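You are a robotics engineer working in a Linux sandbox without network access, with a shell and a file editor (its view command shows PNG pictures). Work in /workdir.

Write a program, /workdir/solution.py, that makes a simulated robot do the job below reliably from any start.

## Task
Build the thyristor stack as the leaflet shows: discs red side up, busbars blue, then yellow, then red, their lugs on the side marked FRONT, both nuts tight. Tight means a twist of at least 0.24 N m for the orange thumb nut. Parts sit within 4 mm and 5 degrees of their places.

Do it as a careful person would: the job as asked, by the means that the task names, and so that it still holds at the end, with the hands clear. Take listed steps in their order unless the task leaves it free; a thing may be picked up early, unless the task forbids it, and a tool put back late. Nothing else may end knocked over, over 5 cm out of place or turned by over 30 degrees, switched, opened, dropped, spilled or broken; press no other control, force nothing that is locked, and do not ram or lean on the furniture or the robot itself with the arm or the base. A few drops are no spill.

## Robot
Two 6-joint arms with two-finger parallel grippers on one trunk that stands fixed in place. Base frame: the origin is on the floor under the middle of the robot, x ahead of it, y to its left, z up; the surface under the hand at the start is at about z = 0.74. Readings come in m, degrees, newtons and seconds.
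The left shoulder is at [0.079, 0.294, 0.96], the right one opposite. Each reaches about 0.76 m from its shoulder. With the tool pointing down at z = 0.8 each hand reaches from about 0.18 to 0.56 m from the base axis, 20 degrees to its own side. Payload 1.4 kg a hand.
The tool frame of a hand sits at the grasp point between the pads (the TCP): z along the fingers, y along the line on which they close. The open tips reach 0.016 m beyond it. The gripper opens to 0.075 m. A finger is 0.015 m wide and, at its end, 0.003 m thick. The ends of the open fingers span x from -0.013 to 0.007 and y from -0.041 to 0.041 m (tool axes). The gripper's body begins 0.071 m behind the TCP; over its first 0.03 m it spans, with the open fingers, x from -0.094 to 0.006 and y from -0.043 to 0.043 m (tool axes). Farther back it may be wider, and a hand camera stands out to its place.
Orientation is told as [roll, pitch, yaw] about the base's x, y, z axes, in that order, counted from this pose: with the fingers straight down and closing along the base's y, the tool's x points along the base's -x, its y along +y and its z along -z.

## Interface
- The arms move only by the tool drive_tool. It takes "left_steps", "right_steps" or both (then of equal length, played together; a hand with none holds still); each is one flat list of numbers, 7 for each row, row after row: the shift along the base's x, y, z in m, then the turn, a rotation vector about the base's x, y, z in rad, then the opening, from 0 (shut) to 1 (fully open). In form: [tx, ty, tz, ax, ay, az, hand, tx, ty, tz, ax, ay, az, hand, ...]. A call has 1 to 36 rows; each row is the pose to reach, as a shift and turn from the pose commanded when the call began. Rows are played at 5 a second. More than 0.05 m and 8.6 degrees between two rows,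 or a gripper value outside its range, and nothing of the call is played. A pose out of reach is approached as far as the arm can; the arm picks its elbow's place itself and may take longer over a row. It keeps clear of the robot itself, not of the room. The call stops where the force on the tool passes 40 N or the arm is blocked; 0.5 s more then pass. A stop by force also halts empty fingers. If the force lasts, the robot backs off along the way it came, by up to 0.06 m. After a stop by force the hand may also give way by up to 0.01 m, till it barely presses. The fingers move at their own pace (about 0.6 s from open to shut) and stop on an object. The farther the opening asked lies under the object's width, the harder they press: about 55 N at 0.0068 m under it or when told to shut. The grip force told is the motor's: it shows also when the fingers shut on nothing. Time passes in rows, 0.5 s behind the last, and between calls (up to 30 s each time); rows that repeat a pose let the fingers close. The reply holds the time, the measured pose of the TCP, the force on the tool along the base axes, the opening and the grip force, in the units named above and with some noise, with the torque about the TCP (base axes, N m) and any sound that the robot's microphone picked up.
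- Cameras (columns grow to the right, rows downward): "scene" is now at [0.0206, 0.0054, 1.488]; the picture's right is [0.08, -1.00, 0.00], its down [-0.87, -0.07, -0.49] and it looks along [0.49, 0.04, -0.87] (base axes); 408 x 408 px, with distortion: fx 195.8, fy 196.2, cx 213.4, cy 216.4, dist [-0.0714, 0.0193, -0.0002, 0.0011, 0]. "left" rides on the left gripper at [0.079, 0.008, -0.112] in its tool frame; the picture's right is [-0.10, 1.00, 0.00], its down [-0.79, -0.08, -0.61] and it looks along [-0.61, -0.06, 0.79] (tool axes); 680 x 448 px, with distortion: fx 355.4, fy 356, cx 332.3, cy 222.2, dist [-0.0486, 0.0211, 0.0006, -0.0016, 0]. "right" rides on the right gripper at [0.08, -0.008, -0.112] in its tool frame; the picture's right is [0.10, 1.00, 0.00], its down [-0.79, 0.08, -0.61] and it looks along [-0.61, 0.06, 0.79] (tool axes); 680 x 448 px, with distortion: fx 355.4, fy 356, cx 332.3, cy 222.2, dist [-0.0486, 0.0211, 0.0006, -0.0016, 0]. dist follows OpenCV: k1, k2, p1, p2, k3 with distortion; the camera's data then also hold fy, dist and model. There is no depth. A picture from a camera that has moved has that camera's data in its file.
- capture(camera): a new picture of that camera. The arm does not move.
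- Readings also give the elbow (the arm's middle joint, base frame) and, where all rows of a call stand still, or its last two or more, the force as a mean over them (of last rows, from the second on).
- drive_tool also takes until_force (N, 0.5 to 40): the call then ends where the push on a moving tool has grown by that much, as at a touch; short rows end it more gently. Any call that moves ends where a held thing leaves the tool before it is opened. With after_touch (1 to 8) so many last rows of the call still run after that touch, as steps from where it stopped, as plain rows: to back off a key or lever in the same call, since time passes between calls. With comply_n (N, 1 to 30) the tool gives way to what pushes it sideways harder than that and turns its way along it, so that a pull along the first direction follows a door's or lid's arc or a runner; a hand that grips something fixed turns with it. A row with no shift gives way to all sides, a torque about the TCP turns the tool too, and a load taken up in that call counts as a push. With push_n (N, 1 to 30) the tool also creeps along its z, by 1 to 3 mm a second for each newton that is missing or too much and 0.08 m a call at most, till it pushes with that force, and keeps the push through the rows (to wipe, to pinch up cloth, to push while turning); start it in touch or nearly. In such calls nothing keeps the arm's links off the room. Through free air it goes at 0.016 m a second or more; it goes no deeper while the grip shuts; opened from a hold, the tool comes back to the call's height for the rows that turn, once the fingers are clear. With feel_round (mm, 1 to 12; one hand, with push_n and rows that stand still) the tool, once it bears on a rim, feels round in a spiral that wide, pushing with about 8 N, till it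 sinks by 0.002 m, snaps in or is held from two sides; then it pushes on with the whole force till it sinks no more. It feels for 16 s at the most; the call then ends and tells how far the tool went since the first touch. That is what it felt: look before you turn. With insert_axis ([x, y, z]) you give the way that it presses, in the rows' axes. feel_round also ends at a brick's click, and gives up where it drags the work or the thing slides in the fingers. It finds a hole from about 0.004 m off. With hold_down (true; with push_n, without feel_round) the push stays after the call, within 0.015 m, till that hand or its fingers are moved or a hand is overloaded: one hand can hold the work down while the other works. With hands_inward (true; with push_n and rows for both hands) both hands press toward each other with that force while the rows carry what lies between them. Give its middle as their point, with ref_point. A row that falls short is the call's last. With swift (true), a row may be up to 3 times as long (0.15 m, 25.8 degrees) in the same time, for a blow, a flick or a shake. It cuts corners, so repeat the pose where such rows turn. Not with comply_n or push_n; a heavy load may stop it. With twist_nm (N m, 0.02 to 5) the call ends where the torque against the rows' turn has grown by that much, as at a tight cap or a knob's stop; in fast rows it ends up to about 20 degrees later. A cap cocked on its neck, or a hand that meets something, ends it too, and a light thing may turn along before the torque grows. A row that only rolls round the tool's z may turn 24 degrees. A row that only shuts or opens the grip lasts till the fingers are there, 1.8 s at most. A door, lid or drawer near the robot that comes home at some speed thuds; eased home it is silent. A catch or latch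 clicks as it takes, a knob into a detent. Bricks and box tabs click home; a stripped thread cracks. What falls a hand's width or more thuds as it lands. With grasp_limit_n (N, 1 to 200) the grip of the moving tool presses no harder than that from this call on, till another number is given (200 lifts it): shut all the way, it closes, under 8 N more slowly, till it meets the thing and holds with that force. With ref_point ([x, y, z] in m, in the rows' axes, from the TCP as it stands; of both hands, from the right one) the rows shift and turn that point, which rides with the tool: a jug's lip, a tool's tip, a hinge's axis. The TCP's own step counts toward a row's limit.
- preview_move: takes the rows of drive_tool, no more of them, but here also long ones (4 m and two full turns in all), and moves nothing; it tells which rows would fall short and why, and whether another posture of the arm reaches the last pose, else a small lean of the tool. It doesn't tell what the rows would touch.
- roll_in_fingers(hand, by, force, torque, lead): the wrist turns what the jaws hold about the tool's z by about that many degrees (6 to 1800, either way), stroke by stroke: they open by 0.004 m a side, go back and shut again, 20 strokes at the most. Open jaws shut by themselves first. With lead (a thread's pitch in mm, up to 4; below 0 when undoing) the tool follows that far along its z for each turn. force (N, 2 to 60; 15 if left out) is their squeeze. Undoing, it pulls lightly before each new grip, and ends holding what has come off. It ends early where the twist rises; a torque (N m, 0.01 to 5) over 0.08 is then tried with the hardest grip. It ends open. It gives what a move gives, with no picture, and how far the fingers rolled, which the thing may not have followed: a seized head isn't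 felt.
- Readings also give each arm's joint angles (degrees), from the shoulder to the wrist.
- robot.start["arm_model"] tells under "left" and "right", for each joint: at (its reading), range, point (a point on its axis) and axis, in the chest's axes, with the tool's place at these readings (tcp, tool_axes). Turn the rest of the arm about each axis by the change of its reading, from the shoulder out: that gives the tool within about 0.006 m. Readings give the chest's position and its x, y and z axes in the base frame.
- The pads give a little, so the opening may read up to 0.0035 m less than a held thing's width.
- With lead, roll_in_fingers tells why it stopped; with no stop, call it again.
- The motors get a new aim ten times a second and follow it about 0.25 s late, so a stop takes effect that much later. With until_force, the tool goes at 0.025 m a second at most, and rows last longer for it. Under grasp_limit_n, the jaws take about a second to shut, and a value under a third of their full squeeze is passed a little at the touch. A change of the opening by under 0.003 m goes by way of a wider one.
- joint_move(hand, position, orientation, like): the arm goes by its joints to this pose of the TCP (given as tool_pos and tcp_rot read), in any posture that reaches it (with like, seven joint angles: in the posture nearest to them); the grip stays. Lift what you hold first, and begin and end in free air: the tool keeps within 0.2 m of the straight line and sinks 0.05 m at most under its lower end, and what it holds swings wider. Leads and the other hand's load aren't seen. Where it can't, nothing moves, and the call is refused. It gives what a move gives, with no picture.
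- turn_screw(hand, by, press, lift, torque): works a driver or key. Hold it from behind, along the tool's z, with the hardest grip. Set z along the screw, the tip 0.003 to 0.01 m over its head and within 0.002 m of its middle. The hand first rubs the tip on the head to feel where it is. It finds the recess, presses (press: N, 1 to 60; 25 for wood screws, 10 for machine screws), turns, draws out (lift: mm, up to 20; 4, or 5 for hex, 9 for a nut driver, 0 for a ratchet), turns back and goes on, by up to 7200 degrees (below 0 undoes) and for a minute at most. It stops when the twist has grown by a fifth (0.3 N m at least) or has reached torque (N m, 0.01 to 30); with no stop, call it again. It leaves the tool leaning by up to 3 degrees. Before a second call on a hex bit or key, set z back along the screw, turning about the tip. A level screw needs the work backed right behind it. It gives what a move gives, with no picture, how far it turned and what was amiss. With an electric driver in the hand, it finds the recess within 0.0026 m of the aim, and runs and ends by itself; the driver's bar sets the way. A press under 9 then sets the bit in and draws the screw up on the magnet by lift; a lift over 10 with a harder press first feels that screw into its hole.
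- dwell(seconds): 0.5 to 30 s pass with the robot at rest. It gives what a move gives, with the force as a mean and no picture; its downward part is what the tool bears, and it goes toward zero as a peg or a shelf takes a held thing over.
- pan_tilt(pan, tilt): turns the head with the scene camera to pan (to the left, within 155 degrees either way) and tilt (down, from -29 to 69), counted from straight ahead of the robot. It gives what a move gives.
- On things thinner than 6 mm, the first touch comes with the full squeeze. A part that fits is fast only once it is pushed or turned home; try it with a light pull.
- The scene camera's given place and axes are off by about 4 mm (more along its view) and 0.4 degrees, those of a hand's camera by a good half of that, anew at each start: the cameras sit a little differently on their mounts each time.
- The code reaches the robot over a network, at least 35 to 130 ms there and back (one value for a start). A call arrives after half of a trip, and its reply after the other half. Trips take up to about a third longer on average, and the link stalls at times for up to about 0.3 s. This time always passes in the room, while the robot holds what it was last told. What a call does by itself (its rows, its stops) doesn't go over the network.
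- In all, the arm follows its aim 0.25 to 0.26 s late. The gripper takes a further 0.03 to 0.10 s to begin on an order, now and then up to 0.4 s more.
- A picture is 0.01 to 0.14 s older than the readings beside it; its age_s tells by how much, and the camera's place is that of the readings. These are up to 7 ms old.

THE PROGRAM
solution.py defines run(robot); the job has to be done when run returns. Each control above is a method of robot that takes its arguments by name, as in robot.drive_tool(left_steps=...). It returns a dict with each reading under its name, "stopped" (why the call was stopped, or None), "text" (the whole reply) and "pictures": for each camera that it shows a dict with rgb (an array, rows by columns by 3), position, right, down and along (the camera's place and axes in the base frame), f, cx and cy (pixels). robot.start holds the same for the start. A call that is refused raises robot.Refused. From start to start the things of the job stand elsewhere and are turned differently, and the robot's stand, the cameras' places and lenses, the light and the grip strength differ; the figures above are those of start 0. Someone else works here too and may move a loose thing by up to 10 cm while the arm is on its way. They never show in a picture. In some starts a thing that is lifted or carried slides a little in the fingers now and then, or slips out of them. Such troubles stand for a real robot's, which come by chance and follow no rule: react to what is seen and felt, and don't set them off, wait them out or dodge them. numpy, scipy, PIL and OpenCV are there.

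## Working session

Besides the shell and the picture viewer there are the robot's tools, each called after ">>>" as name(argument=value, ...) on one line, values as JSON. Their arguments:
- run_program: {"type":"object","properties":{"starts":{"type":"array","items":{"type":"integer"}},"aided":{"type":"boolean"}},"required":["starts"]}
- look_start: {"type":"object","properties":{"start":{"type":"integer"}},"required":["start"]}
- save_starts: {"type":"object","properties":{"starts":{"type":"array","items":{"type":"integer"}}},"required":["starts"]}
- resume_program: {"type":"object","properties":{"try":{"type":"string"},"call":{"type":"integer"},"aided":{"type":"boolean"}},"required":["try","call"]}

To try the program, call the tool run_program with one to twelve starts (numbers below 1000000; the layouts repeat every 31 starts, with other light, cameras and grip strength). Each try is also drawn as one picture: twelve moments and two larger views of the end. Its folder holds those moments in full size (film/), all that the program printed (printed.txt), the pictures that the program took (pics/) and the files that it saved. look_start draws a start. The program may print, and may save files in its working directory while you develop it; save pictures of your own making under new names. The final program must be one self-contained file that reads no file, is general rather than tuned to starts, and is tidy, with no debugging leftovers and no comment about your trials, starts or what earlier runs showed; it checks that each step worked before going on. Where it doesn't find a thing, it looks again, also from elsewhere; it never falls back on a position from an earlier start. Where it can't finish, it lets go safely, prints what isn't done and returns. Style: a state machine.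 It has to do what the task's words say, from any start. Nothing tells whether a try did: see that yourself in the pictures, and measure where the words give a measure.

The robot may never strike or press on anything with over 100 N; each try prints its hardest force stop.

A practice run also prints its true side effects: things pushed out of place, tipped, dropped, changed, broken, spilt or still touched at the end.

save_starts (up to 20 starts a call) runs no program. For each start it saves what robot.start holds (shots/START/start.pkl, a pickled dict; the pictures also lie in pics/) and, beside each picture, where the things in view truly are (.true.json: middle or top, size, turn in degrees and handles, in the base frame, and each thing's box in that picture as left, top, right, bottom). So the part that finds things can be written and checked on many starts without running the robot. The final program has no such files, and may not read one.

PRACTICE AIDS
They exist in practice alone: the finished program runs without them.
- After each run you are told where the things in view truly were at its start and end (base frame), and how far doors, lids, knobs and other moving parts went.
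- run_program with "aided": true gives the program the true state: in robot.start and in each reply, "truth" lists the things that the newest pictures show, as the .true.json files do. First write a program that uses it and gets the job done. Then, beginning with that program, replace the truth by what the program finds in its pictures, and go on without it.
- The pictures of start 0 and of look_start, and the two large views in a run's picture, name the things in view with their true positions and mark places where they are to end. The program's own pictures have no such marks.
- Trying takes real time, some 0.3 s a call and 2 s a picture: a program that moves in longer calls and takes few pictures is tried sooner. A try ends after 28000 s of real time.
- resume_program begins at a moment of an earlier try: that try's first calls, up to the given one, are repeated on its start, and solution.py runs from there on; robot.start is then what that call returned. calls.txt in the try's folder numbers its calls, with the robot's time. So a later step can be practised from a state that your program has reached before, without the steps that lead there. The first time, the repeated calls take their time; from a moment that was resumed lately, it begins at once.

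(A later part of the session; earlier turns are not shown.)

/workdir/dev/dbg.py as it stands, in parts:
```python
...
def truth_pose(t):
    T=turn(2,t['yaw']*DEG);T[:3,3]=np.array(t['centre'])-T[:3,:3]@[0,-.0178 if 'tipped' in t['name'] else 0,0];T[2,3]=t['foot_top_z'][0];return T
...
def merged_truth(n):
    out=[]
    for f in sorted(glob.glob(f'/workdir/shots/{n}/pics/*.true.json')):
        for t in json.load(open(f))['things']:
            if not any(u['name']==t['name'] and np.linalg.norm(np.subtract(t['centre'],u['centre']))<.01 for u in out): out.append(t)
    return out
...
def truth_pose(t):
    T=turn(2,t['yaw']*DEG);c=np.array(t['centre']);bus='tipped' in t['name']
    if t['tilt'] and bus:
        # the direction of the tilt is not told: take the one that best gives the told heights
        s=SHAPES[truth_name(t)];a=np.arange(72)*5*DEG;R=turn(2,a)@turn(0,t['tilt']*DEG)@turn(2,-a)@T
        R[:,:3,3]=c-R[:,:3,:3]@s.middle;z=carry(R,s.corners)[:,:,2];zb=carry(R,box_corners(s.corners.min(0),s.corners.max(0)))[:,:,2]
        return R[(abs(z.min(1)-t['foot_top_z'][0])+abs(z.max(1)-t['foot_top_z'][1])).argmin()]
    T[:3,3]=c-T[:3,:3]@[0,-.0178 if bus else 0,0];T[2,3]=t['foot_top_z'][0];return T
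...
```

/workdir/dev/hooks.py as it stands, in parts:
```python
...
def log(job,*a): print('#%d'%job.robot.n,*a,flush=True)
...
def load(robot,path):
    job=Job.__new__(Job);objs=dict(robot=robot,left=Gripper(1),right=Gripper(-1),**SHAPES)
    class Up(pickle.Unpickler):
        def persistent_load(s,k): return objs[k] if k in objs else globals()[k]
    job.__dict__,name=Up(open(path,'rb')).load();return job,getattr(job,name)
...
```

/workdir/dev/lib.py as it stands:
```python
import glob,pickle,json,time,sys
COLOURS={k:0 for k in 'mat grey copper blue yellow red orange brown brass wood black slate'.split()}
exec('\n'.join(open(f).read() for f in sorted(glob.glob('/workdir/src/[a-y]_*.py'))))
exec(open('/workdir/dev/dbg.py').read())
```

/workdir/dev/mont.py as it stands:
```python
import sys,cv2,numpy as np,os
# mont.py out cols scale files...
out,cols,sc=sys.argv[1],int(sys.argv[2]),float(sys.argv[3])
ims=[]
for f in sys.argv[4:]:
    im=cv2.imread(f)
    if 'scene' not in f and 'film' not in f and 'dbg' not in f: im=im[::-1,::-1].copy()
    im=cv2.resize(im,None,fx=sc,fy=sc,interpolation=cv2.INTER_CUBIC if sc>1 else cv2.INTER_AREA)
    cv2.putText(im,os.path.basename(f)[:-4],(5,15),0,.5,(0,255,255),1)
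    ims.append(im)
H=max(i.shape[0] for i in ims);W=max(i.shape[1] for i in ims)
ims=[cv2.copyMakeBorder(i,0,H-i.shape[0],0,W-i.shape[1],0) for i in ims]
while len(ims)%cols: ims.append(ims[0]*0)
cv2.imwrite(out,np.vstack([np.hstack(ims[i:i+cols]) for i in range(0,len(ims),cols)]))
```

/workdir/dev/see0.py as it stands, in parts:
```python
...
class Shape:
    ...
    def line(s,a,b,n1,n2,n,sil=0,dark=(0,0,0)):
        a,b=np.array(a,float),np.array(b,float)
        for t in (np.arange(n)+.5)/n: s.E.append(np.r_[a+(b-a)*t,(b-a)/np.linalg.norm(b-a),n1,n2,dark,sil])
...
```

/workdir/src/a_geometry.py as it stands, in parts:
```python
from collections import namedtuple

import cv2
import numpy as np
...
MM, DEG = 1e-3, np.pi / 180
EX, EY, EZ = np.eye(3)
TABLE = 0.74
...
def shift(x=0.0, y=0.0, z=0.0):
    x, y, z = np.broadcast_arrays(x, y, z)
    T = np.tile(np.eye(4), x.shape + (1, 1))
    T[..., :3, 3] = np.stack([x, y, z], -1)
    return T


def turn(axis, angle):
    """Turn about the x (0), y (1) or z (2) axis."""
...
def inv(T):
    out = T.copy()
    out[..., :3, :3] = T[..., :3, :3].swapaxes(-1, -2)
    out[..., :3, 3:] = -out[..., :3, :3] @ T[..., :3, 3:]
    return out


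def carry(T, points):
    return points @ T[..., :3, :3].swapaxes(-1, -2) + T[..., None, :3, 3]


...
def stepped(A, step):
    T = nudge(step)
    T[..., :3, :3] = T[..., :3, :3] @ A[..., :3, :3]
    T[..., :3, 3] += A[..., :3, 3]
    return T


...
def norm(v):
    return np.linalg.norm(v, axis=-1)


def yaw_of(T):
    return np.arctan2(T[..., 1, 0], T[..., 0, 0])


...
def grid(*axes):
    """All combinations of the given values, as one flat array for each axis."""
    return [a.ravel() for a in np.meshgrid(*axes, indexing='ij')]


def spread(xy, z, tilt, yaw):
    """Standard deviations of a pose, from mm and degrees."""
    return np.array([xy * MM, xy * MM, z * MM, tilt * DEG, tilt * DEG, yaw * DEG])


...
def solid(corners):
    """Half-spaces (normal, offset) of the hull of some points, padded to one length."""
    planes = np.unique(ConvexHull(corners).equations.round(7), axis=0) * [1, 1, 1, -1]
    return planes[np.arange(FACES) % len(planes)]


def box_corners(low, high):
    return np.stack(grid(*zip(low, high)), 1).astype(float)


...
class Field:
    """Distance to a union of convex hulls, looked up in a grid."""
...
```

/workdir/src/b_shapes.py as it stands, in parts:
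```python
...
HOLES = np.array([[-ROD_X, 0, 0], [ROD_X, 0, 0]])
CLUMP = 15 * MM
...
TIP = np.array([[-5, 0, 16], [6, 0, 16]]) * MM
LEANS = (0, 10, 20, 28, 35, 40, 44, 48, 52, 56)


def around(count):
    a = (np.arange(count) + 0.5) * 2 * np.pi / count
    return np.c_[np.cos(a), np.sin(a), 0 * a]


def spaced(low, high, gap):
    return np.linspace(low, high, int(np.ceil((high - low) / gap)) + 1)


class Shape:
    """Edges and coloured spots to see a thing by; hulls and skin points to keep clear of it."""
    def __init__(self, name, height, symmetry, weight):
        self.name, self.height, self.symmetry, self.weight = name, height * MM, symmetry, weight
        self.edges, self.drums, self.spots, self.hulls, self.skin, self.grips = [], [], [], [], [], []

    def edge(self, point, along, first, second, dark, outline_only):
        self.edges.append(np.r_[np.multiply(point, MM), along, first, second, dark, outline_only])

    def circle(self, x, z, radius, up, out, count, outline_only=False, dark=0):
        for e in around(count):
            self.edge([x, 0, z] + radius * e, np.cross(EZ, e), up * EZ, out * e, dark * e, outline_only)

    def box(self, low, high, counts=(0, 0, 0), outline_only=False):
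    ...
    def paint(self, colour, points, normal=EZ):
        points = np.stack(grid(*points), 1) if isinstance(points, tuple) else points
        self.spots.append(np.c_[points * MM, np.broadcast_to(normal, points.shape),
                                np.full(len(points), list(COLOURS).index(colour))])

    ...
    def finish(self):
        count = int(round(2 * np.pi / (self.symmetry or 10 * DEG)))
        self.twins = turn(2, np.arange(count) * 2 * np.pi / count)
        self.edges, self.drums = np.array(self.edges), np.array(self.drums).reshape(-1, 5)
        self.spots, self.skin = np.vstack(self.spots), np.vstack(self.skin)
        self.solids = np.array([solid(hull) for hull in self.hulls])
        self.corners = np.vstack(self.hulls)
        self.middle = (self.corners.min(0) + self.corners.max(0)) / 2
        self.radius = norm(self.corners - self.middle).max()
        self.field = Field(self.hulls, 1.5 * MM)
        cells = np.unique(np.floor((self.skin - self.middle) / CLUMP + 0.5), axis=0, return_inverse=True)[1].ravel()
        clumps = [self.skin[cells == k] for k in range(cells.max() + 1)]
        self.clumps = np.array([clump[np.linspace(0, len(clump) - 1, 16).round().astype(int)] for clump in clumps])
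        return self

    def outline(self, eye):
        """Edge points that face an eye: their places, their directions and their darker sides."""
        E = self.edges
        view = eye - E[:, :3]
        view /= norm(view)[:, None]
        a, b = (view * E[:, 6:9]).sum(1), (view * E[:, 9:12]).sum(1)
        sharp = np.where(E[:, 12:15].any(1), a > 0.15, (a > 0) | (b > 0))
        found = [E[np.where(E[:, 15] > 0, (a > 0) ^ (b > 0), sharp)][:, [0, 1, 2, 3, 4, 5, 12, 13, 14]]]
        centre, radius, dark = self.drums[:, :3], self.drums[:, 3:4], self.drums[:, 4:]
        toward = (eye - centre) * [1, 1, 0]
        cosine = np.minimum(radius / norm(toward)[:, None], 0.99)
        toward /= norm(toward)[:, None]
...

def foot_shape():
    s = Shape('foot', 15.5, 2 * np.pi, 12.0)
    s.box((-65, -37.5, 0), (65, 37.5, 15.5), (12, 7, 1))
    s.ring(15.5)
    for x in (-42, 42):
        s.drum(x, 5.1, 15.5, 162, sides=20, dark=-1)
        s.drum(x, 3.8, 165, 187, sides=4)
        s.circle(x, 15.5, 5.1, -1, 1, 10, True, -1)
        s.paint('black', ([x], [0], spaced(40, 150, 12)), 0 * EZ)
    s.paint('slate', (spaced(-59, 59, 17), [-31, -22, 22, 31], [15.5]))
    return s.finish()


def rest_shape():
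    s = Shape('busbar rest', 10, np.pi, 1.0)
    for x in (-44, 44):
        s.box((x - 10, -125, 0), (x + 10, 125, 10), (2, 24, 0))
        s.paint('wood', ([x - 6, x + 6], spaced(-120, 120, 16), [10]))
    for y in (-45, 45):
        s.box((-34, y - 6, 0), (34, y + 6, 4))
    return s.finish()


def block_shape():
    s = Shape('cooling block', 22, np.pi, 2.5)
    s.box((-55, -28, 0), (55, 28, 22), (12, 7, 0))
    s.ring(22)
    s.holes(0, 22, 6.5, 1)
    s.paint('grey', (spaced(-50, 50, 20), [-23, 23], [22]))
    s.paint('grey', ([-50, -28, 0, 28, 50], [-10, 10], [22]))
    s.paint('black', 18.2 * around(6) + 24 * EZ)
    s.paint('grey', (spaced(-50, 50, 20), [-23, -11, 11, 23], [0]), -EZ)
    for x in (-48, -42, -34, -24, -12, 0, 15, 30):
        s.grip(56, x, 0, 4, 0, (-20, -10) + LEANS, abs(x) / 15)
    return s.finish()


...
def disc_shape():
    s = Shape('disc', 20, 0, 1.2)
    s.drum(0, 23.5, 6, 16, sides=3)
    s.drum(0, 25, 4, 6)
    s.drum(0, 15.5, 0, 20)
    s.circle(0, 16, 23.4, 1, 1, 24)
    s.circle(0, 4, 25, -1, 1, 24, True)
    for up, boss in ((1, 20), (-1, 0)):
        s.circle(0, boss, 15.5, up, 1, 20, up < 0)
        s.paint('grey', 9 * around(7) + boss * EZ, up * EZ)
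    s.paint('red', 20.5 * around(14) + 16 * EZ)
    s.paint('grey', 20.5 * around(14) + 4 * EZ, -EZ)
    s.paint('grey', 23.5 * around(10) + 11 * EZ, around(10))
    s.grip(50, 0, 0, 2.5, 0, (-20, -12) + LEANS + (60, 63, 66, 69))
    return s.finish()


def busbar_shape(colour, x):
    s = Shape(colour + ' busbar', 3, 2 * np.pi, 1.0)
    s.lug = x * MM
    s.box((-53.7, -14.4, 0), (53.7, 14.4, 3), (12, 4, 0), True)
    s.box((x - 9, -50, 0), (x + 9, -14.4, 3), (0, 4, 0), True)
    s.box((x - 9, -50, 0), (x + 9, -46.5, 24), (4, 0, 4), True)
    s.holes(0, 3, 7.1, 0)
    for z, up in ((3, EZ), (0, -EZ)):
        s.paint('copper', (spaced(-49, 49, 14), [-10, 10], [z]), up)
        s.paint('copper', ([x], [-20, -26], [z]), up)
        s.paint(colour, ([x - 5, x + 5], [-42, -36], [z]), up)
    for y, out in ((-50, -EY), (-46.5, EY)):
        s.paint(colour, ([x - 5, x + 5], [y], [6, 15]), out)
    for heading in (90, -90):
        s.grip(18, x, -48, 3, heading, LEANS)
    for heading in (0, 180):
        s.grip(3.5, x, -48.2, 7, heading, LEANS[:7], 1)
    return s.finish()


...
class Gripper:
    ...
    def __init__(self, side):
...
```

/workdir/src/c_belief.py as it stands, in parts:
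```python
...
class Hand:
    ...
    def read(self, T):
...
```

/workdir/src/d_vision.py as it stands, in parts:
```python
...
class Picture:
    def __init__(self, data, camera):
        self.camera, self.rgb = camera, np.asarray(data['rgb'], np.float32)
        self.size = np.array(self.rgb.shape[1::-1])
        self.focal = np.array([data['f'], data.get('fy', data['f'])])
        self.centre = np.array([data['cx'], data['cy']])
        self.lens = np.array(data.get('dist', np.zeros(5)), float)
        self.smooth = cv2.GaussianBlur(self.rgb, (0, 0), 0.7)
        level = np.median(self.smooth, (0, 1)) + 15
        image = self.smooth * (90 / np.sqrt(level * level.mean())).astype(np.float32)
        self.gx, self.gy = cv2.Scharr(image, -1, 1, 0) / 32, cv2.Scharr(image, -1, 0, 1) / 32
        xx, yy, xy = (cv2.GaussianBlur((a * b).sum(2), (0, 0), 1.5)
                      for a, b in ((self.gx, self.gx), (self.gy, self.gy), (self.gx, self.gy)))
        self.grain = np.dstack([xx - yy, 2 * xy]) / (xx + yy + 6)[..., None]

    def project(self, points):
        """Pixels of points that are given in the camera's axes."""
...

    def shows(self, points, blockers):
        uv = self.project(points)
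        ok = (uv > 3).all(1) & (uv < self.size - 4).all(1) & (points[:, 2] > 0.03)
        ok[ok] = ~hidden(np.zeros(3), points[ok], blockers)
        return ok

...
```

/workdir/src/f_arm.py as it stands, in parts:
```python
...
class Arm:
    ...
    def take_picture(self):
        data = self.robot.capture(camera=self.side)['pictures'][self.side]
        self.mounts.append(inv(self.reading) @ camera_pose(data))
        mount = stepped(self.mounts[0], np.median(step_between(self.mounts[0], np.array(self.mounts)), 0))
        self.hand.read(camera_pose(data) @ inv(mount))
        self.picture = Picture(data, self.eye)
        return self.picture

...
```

View /workdir/m.png

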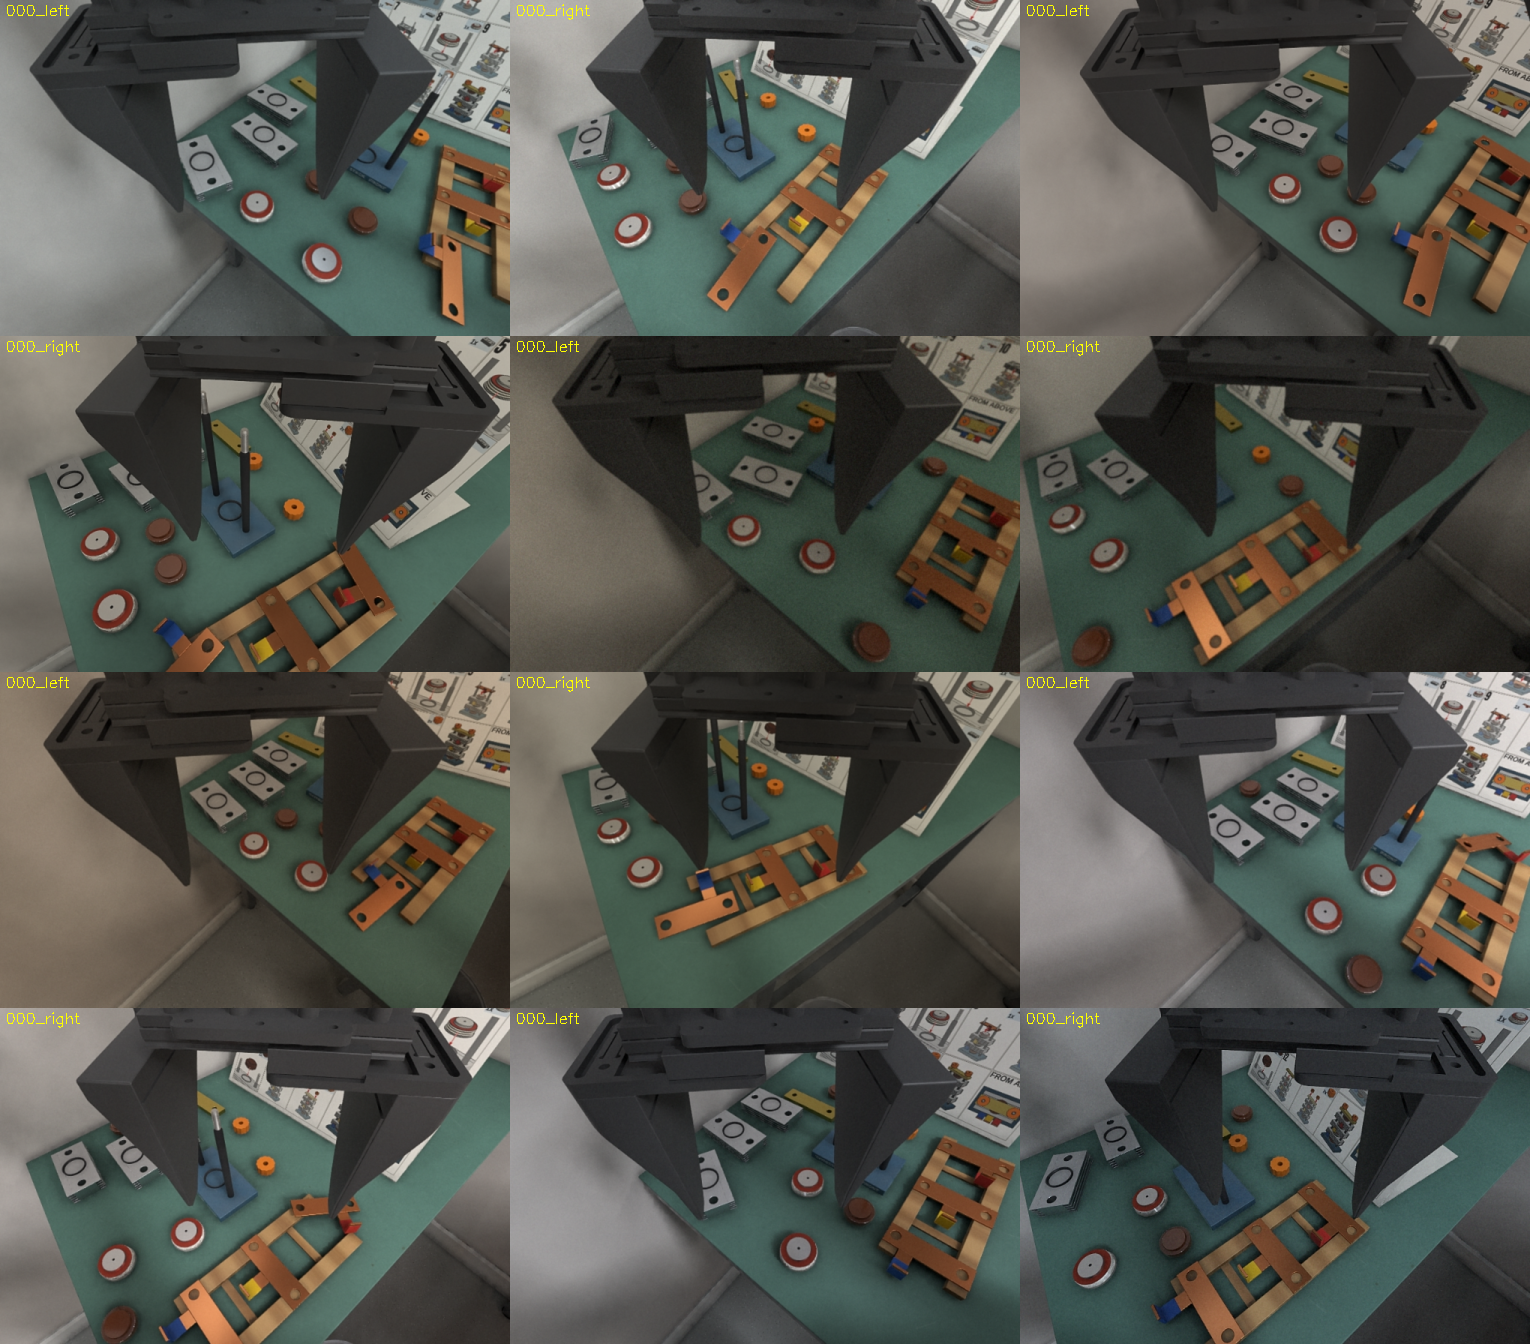

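```bash
cd /workdir; cat > dev/col2.py <<'E'
import pickle,numpy as np,cv2
np.set_printoptions(precision=2,suppress=True,linewidth=200)
out,_=pickle.load(open('dev/col.pkl','rb'));names='mat grey copper blue yellow red orange brown brass wood black slate'.split()
A=np.array([o[2:] for o in out]);nm=np.array([o[1] for o in out])
F=np.c_[A[:,1]-A[:,2],A[:,3]-A[:,2],A[:,1:].mean(1)]
im=np.full((700,1400,3),255,np.uint8)
cols=dict(mat=(80,160,80),grey=(150,150,150),copper=(60,110,200),blue=(255,0,0),yellow=(0,220,220),red=(0,0,255),orange=(0,140,255),brown=(30,50,100),brass=(0,130,130),wood=(150,200,240),black=(0,0,0),slate=(200,150,80))
for k,n in enumerate(names):
    for s in sorted(set(nm[A[:,0]==k])):
        f=F[(A[:,0]==k)&(nm==s)];m=np.median(f,0)
        print('%-7s %-14s %5d'%(n,s,len(f)),m,np.percentile(f,10,0)-m,np.percentile(f,90,0)-m)
    f=F[A[:,0]==k]
    for p in f[np.random.permutation(len(f))[:700]]:
        cv2.circle(im,(int(200+p[0]*280),int(250-p[1]*280)),1,cols[n],-1);cv2.circle(im,(int(900+p[0]*280),int(300-p[2]*250)),1,cols[n],-1)
cv2.imwrite('m.png',im)
E
rm -f m.png; python3 dev/col2.py
```

```text
mat     mat             3981 [-0.    0.01 -0.  ] [-0.02 -0.01 -0.32] [0.05 0.01 0.14]
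grey    cooling block   2478 [0.29 0.08 0.45] [-0.02 -0.01 -0.14] [0.02 0.01 0.1 ]
grey    disc            1151 [0.31 0.06 0.53] [-0.02 -0.02 -0.21] [0.02 0.03 0.12]
copper  blue busbar      881 [ 0.78 -0.36  0.09] [-0.07 -0.04 -0.25] [0.03 0.04 0.46]
copper  red busbar       795 [ 0.8  -0.39 -0.12] [-0.09 -0.04 -0.12] [0.03 0.09 0.14]
copper  yellow busbar   1033 [ 0.8  -0.39 -0.06] [-0.04 -0.04 -0.16] [0.02 0.04 0.25]
blue    blue busbar      306 [-0.19  0.67 -0.41] [-0.24 -0.38 -0.47] [0.56 0.07 0.35]
yellow  yellow busbar    391 [ 0.52 -1.38 -0.4 ] [-0.03 -0.43 -0.36] [0.05 0.43 0.54]
red     disc            1532 [ 1.12 -0.12 -0.35] [-0.26 -0.04 -0.12] [0.07 0.05 0.14]
red     red busbar       349 [ 1.5  -0.09 -0.62] [-0.44 -0.13 -0.39] [0.15 0.09 0.43]
orange  thumb nut        884 [ 0.83 -0.77  0.12] [-0.14 -0.19 -0.62] [0.05 0.29 0.09]
brown   insulator       1553 [ 0.61 -0.09 -0.36] [-0.3  -0.09 -0.41] [0.12 0.06 0.23]
brass   clamp bar        779 [ 0.41 -0.51  0.07] [-0.27 -0.07 -0.77] [0.03 0.14 0.1 ]
wood    busbar rest     1123 [ 0.54 -0.28  0.28] [-0.04 -0.03 -0.18] [0.04 0.04 0.14]
black   cooling block    685 [ 0.3   0.08 -0.22] [-0.02 -0.02 -0.26] [0.02 0.02 0.17]
black   foot             544 [ 0.28  0.12 -0.86] [-0.03 -0.02 -0.18] [0.02 0.03 0.14]
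slate   foot            1063 [ 0.02  0.26 -0.06] [-0.05 -0.06 -0.23] [0.06 0.02 0.08]
```

View /workdir/m.png

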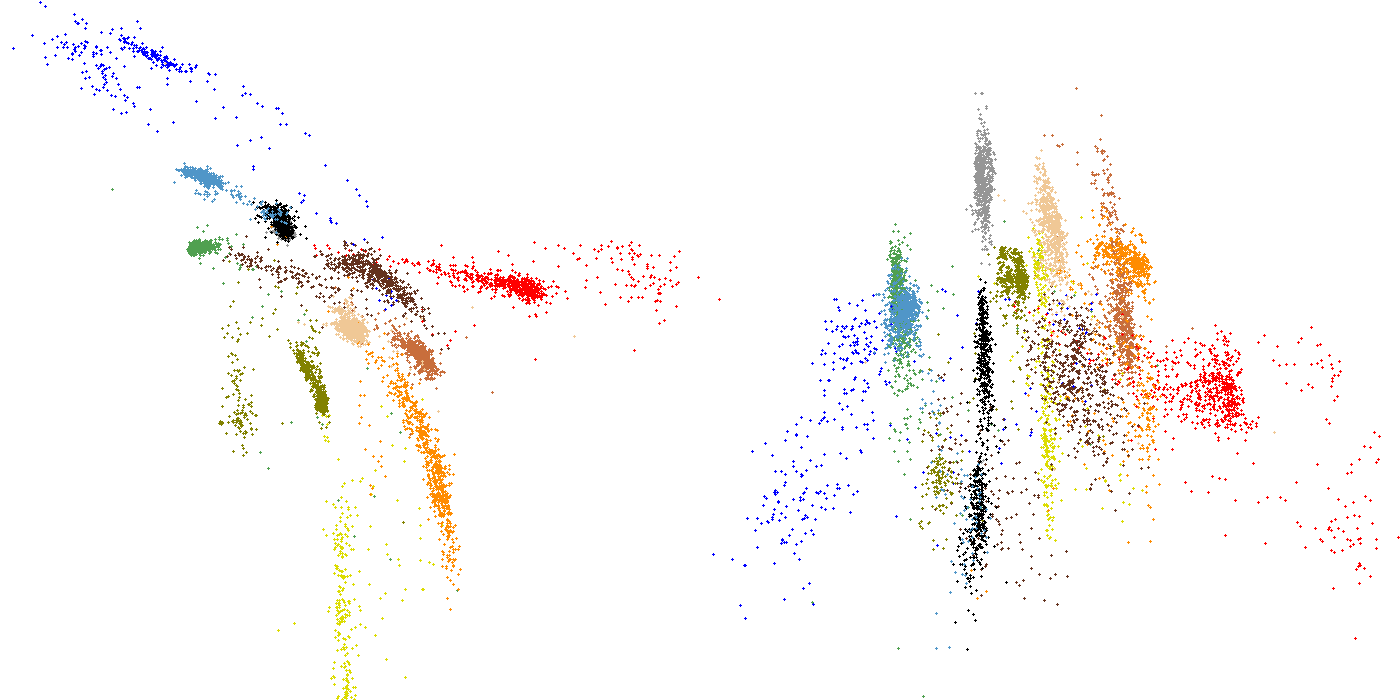

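```bash
cd /workdir; rm -f m.png; python3 dev/mont.py m.png 4 1.0 $(for n in 0 2 5 6 7 12 13 22; do echo shots/$n/pics/000_scene.png; done); python3 - <<'E'
exec(open('/workdir/dev/lib.py').read())
for n in range(31):
    tr=merged_truth(n);F=[t for t in tr if t['name']=='stack foot']
    if not F: continue
    V=inv(truth_pose(F[0]));L=[t for t in tr if t['name']=='leaflet']
    for t in L: T=V@truth_pose(t);print(n,t['size'],(T[:2,3]*1e3).round(),round(yaw_of(T)/DEG),t['foot_top_z'])
E
```

```text
6 [0.42, 0.193, 0.265] [-23. 304.] 6 [0.74, 1.005]
7 [0.42, 0.193, 0.265] [ -8. 286.] -9 [0.74, 1.005]
9 [0.42, 0.193, 0.265] [ 18. 298.] -8 [0.74, 1.005]
16 [0.42, 0.193, 0.265] [ 36. 265.] -5 [0.74, 1.005]
17 [0.42, 0.193, 0.265] [ 30. 248.] 2 [0.74, 1.005]
19 [0.42, 0.193, 0.265] [-27. 280.] 0 [0.74, 1.005]
20 [0.42, 0.193, 0.265] [-25. 302.] -6 [0.74, 1.005]
27 [0.42, 0.193, 0.265] [-31. 297.] -11 [0.74, 1.005]
28 [0.42, 0.193, 0.265] [ 32. 298.] 5 [0.74, 1.005]
29 [0.42, 0.193, 0.265] [  4. 262.] -3 [0.74, 1.005]
30 [0.42, 0.193, 0.265] [-13. 293.] -6 [0.74, 1.005]
```

View /workdir/m.png

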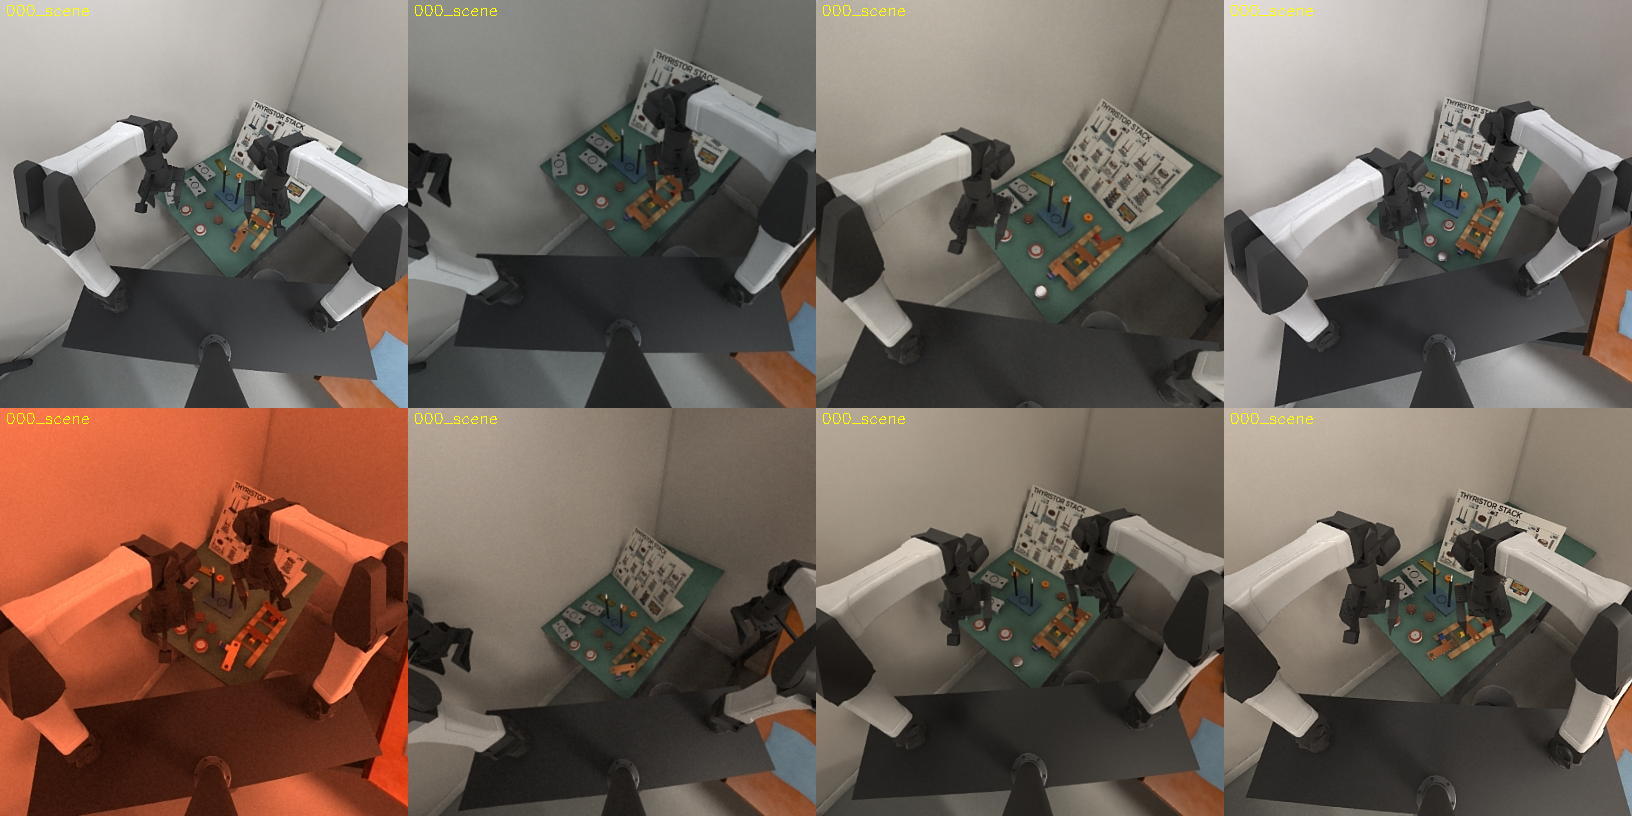

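```bash
cd /workdir; cp -r src dev/src_v1; python3 - <<'E'
import re
def sub(f,a,b,n=1):
    s=open(f).read();assert s.count(a)>=1,(f,a);open(f,'w').write(s.replace(a,b) if n==0 else s.replace(a,b,n))
sub('src/a_geometry.py','from collections import namedtuple\n','from collections import namedtuple\nfrom functools import cached_property\n')
f='src/b_shapes.py'
sub(f,"LEANS = (0, 10, 20, 28, 35, 40, 44, 48, 52, 56)\n","""LEANS = (0, 10, 20, 28, 35, 40, 44, 48, 52, 56)

# Two shades of each colour against the mat: the logarithms of red to green, of blue to green and of the brightness.
COLOURS = {'mat': [(0.0, 0.0, 0.1), (0.07, 0.0, -0.6)], 'black': [(0.3, 0.08, -0.2), (0.28, 0.11, -1.3)],
           'grey': [(0.3, 0.07, 0.3), (0.33, 0.04, 0.9)], 'slate': [(0.0, 0.26, 0.0), (0.03, 0.27, -0.8)],
           'blue': [(-0.1, 0.62, -0.3), (-0.4, 0.72, -0.8)], 'yellow': [(0.52, -1.0, 0.0), (0.52, -1.7, -0.6)],
           'red': [(1.0, -0.1, -0.3), (1.55, -0.1, -0.7)], 'orange': [(0.76, -0.6, 0.15), (0.88, -1.05, -0.2)],
           'copper': [(0.72, -0.33, 0.5), (0.83, -0.42, -0.2)], 'brown': [(0.55, -0.05, -0.2), (0.7, -0.17, -0.6)],
           'brass': [(0.38, -0.45, 0.15), (0.35, -0.6, -0.4)], 'wood': [(0.52, -0.26, 0.45), (0.57, -0.31, 0.0)]}
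MAT, BLACK = 0, 1
""")
sub(f,"""        self.edges, self.drums, self.spots, self.hulls, self.skin, self.grips = [], [], [], [], [], []
""","""        self.edges, self.drums, self.spots, self.hulls, self.skin, self.grips = [], [], [], [], [], []
        self.slabs, self.rests = [], [(np.eye(4), spread(50, 0.2, 0.15, 40))]
""")
sub(f,"""    def circle(self""","""    def line(self, a, b, face, out, count):
        for point in np.linspace(a, b, count + 2)[1:-1]:
            self.edge(point, np.subtract(b, a) / norm(np.subtract(b, a)), face, out, 0 * EZ, False)

    def circle(self""")
sub(f,"""        self.spots, self.skin = np.vstack(self.spots), np.vstack(self.skin)
        self.solids = np.array([solid(hull) for hull in self.hulls])
        self.corners = np.vstack(self.hulls)
""","""        self.spots, self.corners = np.vstack(self.spots), np.vstack(self.hulls)
        self.solids = np.array([solid(hull) for hull in self.hulls])
""")
sub(f,"""        self.field = Field(self.hulls, 1.5 * MM)
        cells = np.unique(np.floor((self.skin - self.middle) / CLUMP + 0.5), axis=0, return_inverse=True)[1].ravel()
        clumps = [self.skin[cells == k] for k in range(cells.max() + 1)]
        self.clumps = np.array([clump[np.linspace(0, len(clump) - 1, 16).round().astype(int)] for clump in clumps])
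        return self
""","""        return self

    @cached_property
    def field(self):
        return Field(self.hulls, 1.5 * MM)

    @cached_property
    def clumps(self):
        skin = np.vstack(self.skin)
        cells = np.unique(np.floor((skin - self.middle) / CLUMP + 0.5), axis=0, return_inverse=True)[1].ravel()
        clumps = [skin[cells == k] for k in range(cells.max() + 1)]
        return np.array([clump[np.linspace(0, len(clump) - 1, 16).round().astype(int)] for clump in clumps])
""")
sub(f,"""def foot_shape():""","""def mat_shape(half, viewers):
    \"\"\"The mat on the bench. A side that none of the viewers stands before may have a wall.\"\"\"
    s = Shape('mat', 0, 2 * np.pi, 0.0)
    s.hulls.append(box_corners(np.r_[-half, -0.04], np.r_[half, -0.01]))
    s.paint('mat', ([0], [0], [0]))
    for k, angle in enumerate(np.arange(4) * np.pi / 2):
        side, out, along = turn(2, angle), half[k % 2], half[1 - k % 2]
        if (viewers @ side[:3, 0]).max() > out:
            s.line(*carry(side, np.array([[out, -along, 0], [out, along, 0]])) / MM, EZ, side[:3, 0], 40)
        else:
            s.slabs.append((side, np.array([out, -1.5, -1]), np.array([2, 1.5, 2])))
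    return s.finish()


def leaflet_shape():
    s = Shape('leaflet', 265, 2 * np.pi, 0.0)
    face = shift(y=-96.5 * MM) @ turn(0, -20 * DEG)

    def on_face(across, up):
        return carry(face, np.stack(grid(across, [0], up), 1) * MM) / MM

    s.hulls.append(np.vstack([on_face([-210, 210], [0, 282]), [[-210, 96.5, 0], [210, 96.5, 0]]]) * MM)
    s.slabs.append((face, np.array([-0.21, 0, 0]), np.array([0.21, 0.1, 0.285])))
    s.line(*on_face([-210, 210], [0]), -face[:3, 1], -EZ, 30)
    for x in (-210, 210):
        s.line(*on_face([x], [0, 282]), -face[:3, 1], np.sign(x) * EX, 16)
    s.paint('grey', np.vstack([on_face(spaced(-200, 200, 20), [8]), on_face([-202, 202], spaced(20, 200, 20))]),
            -face[:3, 1])
    s.paint('mat', np.vstack([np.stack(grid(spaced(-200, 200, 20), [-106], [0]), 1),
                              np.stack(grid([-222, 222], spaced(-100, -60, 10), [0]), 1)]))
    return s.finish()


def foot_shape():""")
sub(f,"""        s.paint('black', ([x], [0], spaced(40, 150, 12)), 0 * EZ)
""","")
sub(f,"""    s.paint('black', 18.2 * around(6) + 24 * EZ)
""","")
sub(f,"""        s.box((x - 10, -125, 0), (x + 10, 125, 10), (2, 24, 0))
        s.paint('wood', ([x - 6, x + 6], spaced(-120, 120, 16), [10]))
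    for y in (-45, 45):
        s.box((-34, y - 6, 0), (34, y + 6, 4))
""","""        s.box((x - 10, -125, 0), (x + 10, 125, 10), (2, 24, 0))
        s.paint('wood', ([x - 5, x + 5], spaced(-121, 121, 16), [10]))
        s.paint('mat', ([x - 5, x + 5], [-145, -137, 137, 145], [0]))
    for y in (-45, 45):
        s.box((-34, y - 6, 0), (34, y + 6, 4))
        s.paint('wood', (spaced(-24, 24, 12), [y], [4]))
""")
# the first colour painted is the one that a thing is looked for by
sub(f,"""    for up, boss in ((1, 20), (-1, 0)):
        s.circle(0, boss, 15.5, up, 1, 20, up < 0)
        s.paint('grey', 9 * around(7) + boss * EZ, up * EZ)
    s.paint('red', 20.5 * around(14) + 16 * EZ)
""","""    s.paint('red', 20.5 * around(14) + 16 * EZ)
    for up, boss in ((1, 20), (-1, 0)):
        s.circle(0, boss, 15.5, up, 1, 20, up < 0)
        s.paint('grey', 9 * around(7) + boss * EZ, up * EZ)
""")
sub(f,"""        s.paint('copper', (spaced(-49, 49, 14), [-10, 10], [z]), up)
        s.paint('copper', ([x], [-20, -26], [z]), up)
        s.paint(colour, ([x - 5, x + 5], [-42, -36], [z]), up)
""","""        s.paint(colour, ([x - 5, x + 5], [-42, -36], [z]), up)
        s.paint('copper', (spaced(-49, 49, 14), [-10, 10], [z]), up)
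        s.paint('copper', ([x], [-20, -26], [z]), up)
""")
sub(f,"    s.lug = x * MM\n","    s.rests = [(shift(z=7 * MM), spread(50, 5, 7, 40))]\n")

f='src/d_vision.py'
sub(f,"""    def __init__(self, data, camera):
        self.camera, self.rgb = camera, np.asarray(data['rgb'], np.float32)
        self.size = np.array(self.rgb.shape[1::-1])
""","""    def __init__(self, data):
        self.rgb = np.asarray(data['rgb'], np.float32)
        self.size = np.array(self.rgb.shape[1::-1])
""")
sub(f,"""    def shows(self, points, blockers):""","""    def onto(self, eye, pixels, height):
        \"\"\"Where the rays of some pixels come down to a height; far off where they never do.\"\"\"
        rays = np.c_[(pixels - self.centre) / self.focal, np.ones(len(pixels))]
        for _ in range(4):
            rays[:, :2] += (pixels - self.project(rays)) / self.focal
        rays = rays @ eye[:3, :3].T
        return eye[:3, 3] + rays * ((height - eye[2, 3]) / np.minimum(rays[:, 2], -1e-3))[:, None]

    @cached_property
    def labels(self):
        \"\"\"The colour of each pixel. The mat is the common tint that is greener than another common one.\"\"\"
        logs = np.log(self.smooth + 4)
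        tints = np.dstack([logs[..., 0] - logs[..., 1], logs[..., 2] - logs[..., 1], logs.mean(2)]).reshape(-1, 3)
        counts, bins, _ = np.histogram2d(*tints[::5, :2].T, 200, [[-2, 2]] * 2)
        counts = ndimage.gaussian_filter(counts, 1.5)
        peak = np.unravel_index((counts * np.roll(counts, (-15, -4), (0, 1))).argmax(), counts.shape)
        mat = tints[norm(tints[:, :2] - bins[list(peak)] - 0.01) < 0.08]
        tints = (tints - np.r_[np.median(mat[:, :2], 0), np.percentile(mat[:, 2], 60)]) * [1, 1, 0.2]
        shades = np.vstack([np.linspace(*ends, 3) for ends in COLOURS.values()]) * [1, 1, 0.2]
        return (((shades ** 2).sum(1) - 2 * tints @ shades.T).argmin(1) // 3).reshape(self.rgb.shape[:2])

    def labels_without(self, hulls):
        \"\"\"The colours, blacked out over some hulls that are given in the camera's axes.\"\"\"
        labels = self.labels.astype(np.uint8)
        for hull in hulls:
            if (hull[:, 2] > 0.02).all():
                cv2.fillConvexPoly(labels, cv2.convexHull(self.project(hull).round().astype(np.int32)), BLACK)
        return labels

    def likeness(self, shape, T, labels):
        \"\"\"How well the colours fit a shape at each of the poses T. Black may hide anything.\"\"\"
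        points, colours = carry(T, shape.spots[:, :3]), shape.spots[:, 6]
        facing = (shape.spots[:, 3:6] @ T[:, :3, :3].swapaxes(1, 2) * points).sum(2) < -0.15 * norm(points)
        u, v = np.clip(self.project(points).round().astype(int) + 1, 0, self.size + 1).transpose(2, 0, 1)
        seen = np.pad(labels, 1, constant_values=BLACK)[v, u]
        match = ((seen == colours) + 0.45 * (seen == BLACK)) * facing
        kinds = colours[:, None] == np.unique(colours)
        weights = np.sqrt(facing @ kinds.astype(float)) + 1e-6
        return (match @ kinds / weights).sum(1) / weights.sum(1)

    def candidates(self, shape, rest, eye, labels, allowed):
        \"\"\"The likeness and the pose of the best few places for a thing that rests on the bench.\"\"\"
        random, count = np.random.default_rng(0), 1500
        spots = shape.spots[shape.spots[:, 3:6] @ rest[2, :3] > 0.2]
        pixels = np.argwhere(labels[::2, ::2] == spots[0, 6])[:, ::-1] * 2
        pixels = pixels[allowed(self.onto(eye, pixels, TABLE + shape.height / 4))]
        if len(pixels) < 6:
            return []
        T = turn(2, random.uniform(-np.pi, np.pi, count)) @ shift(z=TABLE) @ rest
        marks = carry(T, random.choice(spots[spots[:, 6] == spots[0, 6]], (count, 1))[..., :3])[:, 0]
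        T[:, :3, 3] += self.onto(eye, random.choice(pixels, count), marks[:, 2]) - marks
        for scale, keep in ((1.5, 24), (1, 16), (0.5, 8), (0.25, 6), (0, 3)):
            scores = self.likeness(shape, inv(eye) @ T, labels) - ~allowed(T[:, :3, 3])
            marks, best = carry(T, HOLES * (shape.symmetry > 0)), []
            while len(best) < keep and scores.max() > -1:
                best.append((scores.max(), T[scores.argmax()]))
                scores[norm(marks - marks[scores.argmax()]).mean(1) < 10 * MM] = -1
            steps = random.normal(size=(600, 6)) * spread(5 + 40 * shape.radius, 0, 0, 8) * scale
            steps[:len(best)] = 0
            T = stepped(np.array([pose for _, pose in best])[np.arange(600) % len(best)], steps)
        return best

    def shows(self, points, blockers):""")
sub('src/f_arm.py',"Picture(data, self.eye)","Picture(data)")
E
python3 - <<'E'
import pickle,numpy as np
np.set_printoptions(precision=2,suppress=True,linewidth=200)
for n in range(31):
    s=pickle.load(open(f'/workdir/shots/{n}/start.pkl','rb'));print(n,*[np.array(s[k]) for k in('left_tool_pos','left_tcp_rot','right_tool_pos','right_tcp_rot','head pan, tilt','left_opening')],round(s['pictures']['scene']['f']))
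E
```

```text
0 [0.34 0.19 0.97] [-0.3  0.3  0. ] [ 0.31 -0.12  0.97] [-0.3  0.   0.3] [ 4.7 60.4] 0.075 196
1 [0.31 0.13 0.97] [-0.3  0.1 -0.1] [ 0.26 -0.08  1.01] [0.2 0.3 0.1] [-2.3 61.7] 0.075 191
2 [0.25 0.47 1.02] [ 1.1 -0.1  0.2] [ 0.31 -0.12  0.97] [-0.2 -0.2  0.2] [ 0.6 66.4] 0.0751 222
3 [0.29 0.17 1.01] [-0.2  0.2  0.1] [ 0.31 -0.12  0.97] [0.  0.5 0.1] [ 6.5 60.4] 0.075 202
4 [0.29 0.17 1.01] [ 0.2  0.  -0.1] [ 0.27 -0.45  0.97] [-1.  -0.1 -0.2] [10.1 62.4] 0.075 193
5 [0.3  0.16 0.97] [-0.4 -1.   0. ] [ 0.27 -0.45  1.  ] [-1.1 -0.1 -0.1] [ 7.3 54.8] 0.075 242
6 [0.27 0.03 0.97] [ 0.5  0.8 -0.2] [ 0.3  -0.25  1.  ] [0.4 0.  0. ] [-12.5  61.2] 0.075 199
7 [0.27 0.05 0.97] [ 0.1 -0.4 -0.1] [ 0.34 -0.19  0.97] [-0.3  0.  -0.1] [-9.2 61.2] 0.075 225
8 [0.26 0.07 0.97] [-0.1 -0.3 -0.1] [ 0.3  -0.16  1.02] [ 0.2  0.1 -0.1] [-8.3 59.4] 0.0749 185
9 [0.31 0.12 0.97] [0.8 0.5 0.2] [ 0.29 -0.16  0.97] [ 0.3 -0.1 -0.1] [-3.5 61.5] 0.075 179
10 [0.27 0.07 0.97] [-0.2 -0.4 -0.2] [ 0.29 -0.17  1.02] [0.3 0.2 0. ] [-1.1 62.1] 0.075 187
11 [0.25 0.47 1.02] [1.  0.  0.1] [ 0.32 -0.1   0.97] [0.2 0.2 0.1] [ 8.1 57.9] 0.0751 225
12 [0.25 0.47 1.01] [ 0.9 -0.1  0. ] [ 0.27 -0.45  0.99] [-1.1 -0.2 -0.3] [-5.5 56.1] 0.0751 184
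13 [0.31 0.13 0.97] [-0.3  0.2 -0.2] [ 0.34 -0.2   0.97] [0.3 0.2 0. ] [-4.  60.8] 0.075 212
14 [0.31 0.13 0.97] [-0.1  0.1 -0.2] [ 0.31 -0.13  0.97] [-0.1  0.   0.2] [-1.3 55.5] 0.075 199
15 [0.29 0.16 1.  ] [ 0.2 -0.1  0. ] [ 0.32 -0.1   0.97] [-0.2 -0.1  0.3] [ 2.3 59.8] 0.075 198
16 [0.29 0.18 1.02] [-0.3 -0.9 -0.1] [ 0.32 -0.09  0.97] [0.1 0.2 0.3] [ 5.6 60.8] 0.075 194
17 [0.3  0.15 1.01] [-0.3  0.1  0.1] [ 0.31 -0.11  0.97] [-0.2  0.8  0.1] [ 3.3 60.7] 0.0749 179
18 [0.26 0.07 0.97] [-0.6  0.  -0.1] [ 0.29 -0.17  1.03] [0.3 0.  0. ] [-4.9 62.8] 0.0749 225
19 [0.32 0.09 0.97] [ 0.5  1.  -0.2] [ 0.34 -0.2   0.97] [0.3 0.2 0. ] [-7.1 61.7] 0.0751 198
20 [0.27 0.06 0.98] [ 0.3 -0.2 -0.2] [ 0.36 -0.22  0.97] [ 0.3  0.  -0.1] [-9.7 60.1] 0.075 237
21 [0.29 0.16 1.  ] [ 0.1 -0.2  0.1] [ 0.3  -0.15  0.97] [ 0.3  0.1 -0.1] [ 5.9 61.6] 0.075 179
22 [0.29 0.17 1.  ] [ 0.  -0.3 -0.1] [ 0.32 -0.09  0.97] [-0.1 -0.3  0.1] [ 2.6 58.8] 0.0749 235
23 [0.29 0.16 0.97] [ 0.2 -0.1 -0.2] [ 0.27 -0.45  0.97] [-0.9 -0.1 -0.3] [-6.1 52.4] 0.0749 218
24 [0.34 0.19 0.97] [-0.2  0.3  0. ] [ 0.27 -0.45  0.97] [-0.7  0.1 -0.1] [ 4.7 64.4] 0.0749 236
25 [0.26 0.07 1.01] [-0.5  0.1 -0.1] [ 0.29 -0.16  0.97] [ 0.2  0.1 -0.1] [-4.5 58.7] 0.0749 181
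26 [0.3  0.13 0.97] [-0.2  0.1 -0.1] [ 0.31 -0.13  1.  ] [ 0.5 -0.2  0. ] [-0.4 61.3] 0.0749 230
27 [0.27 0.05 0.97] [-0.5 -0.8 -0.2] [ 0.32 -0.23  0.97] [0.4 0.1 0.1] [-7.8 63.1] 0.075 192
28 [0.31 0.13 0.97] [ 0.2 -0.2  0. ] [ 0.31 -0.12  0.97] [-0.2 -0.1  0.2] [-6.7 62.8] 0.075 239
29 [0.3  0.14 0.97] [-0.1  0.1  0. ] [ 0.3  -0.14  1.02] [0.2 0.1 0. ] [-0.7 62.2] 0.075 191
30 [0.27 0.04 0.97] [-0.5 -0.7 -0.2] [ 0.33 -0.22  0.97] [ 0.3  0.2 -0.1] [-6.  60.1] 0.0749 205
```

```bash
cd /workdir; diff -rq src dev/src_v1; grep -n "def \|^class " src/d_vision.py; grep -n "def mat_shape\|def leaflet_shape\|cached_property" src/b_shapes.py
```

```text
Files src/a_geometry.py and dev/src_v1/a_geometry.py differ
Files src/b_shapes.py and dev/src_v1/b_shapes.py differ
Files src/d_vision.py and dev/src_v1/d_vision.py differ
Files src/f_arm.py and dev/src_v1/f_arm.py differ
3:def camera_pose(picture):
10:def sample(image, uv):
17:class Picture:
18:    def __init__(self, data):
32:    def project(self, points):
42:    def onto(self, eye, pixels, height):
51:    def labels(self):
63:    def labels_without(self, hulls):
71:    def likeness(self, shape, T, labels):
82:    def candidates(self, shape, rest, eye, labels, allowed):
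104:    def shows(self, points, blockers):
110:    def across(self, points, along, dark):
117:    def edge_offsets(self, uv, normal, darker, span):
134:    def facing_edges(self, shape, T, blockers):
138:    def sweep(self, shape, T, doubt, blockers, keep=4):
162:class Fit:
165:    def __init__(self, picture, shape, expected, doubt, blockers, guess=None, spans=(5, 4, 3, 2.5, 2)):
191:def best_fit(picture, shape, expected, doubt, blockers, guess=None):
201:class Fingers:
206:    def __init__(self, opening):
214:    def outline(self, eye):
102:    @cached_property
106:    @cached_property
131:def mat_shape(half, viewers):
145:def leaflet_shape():
```

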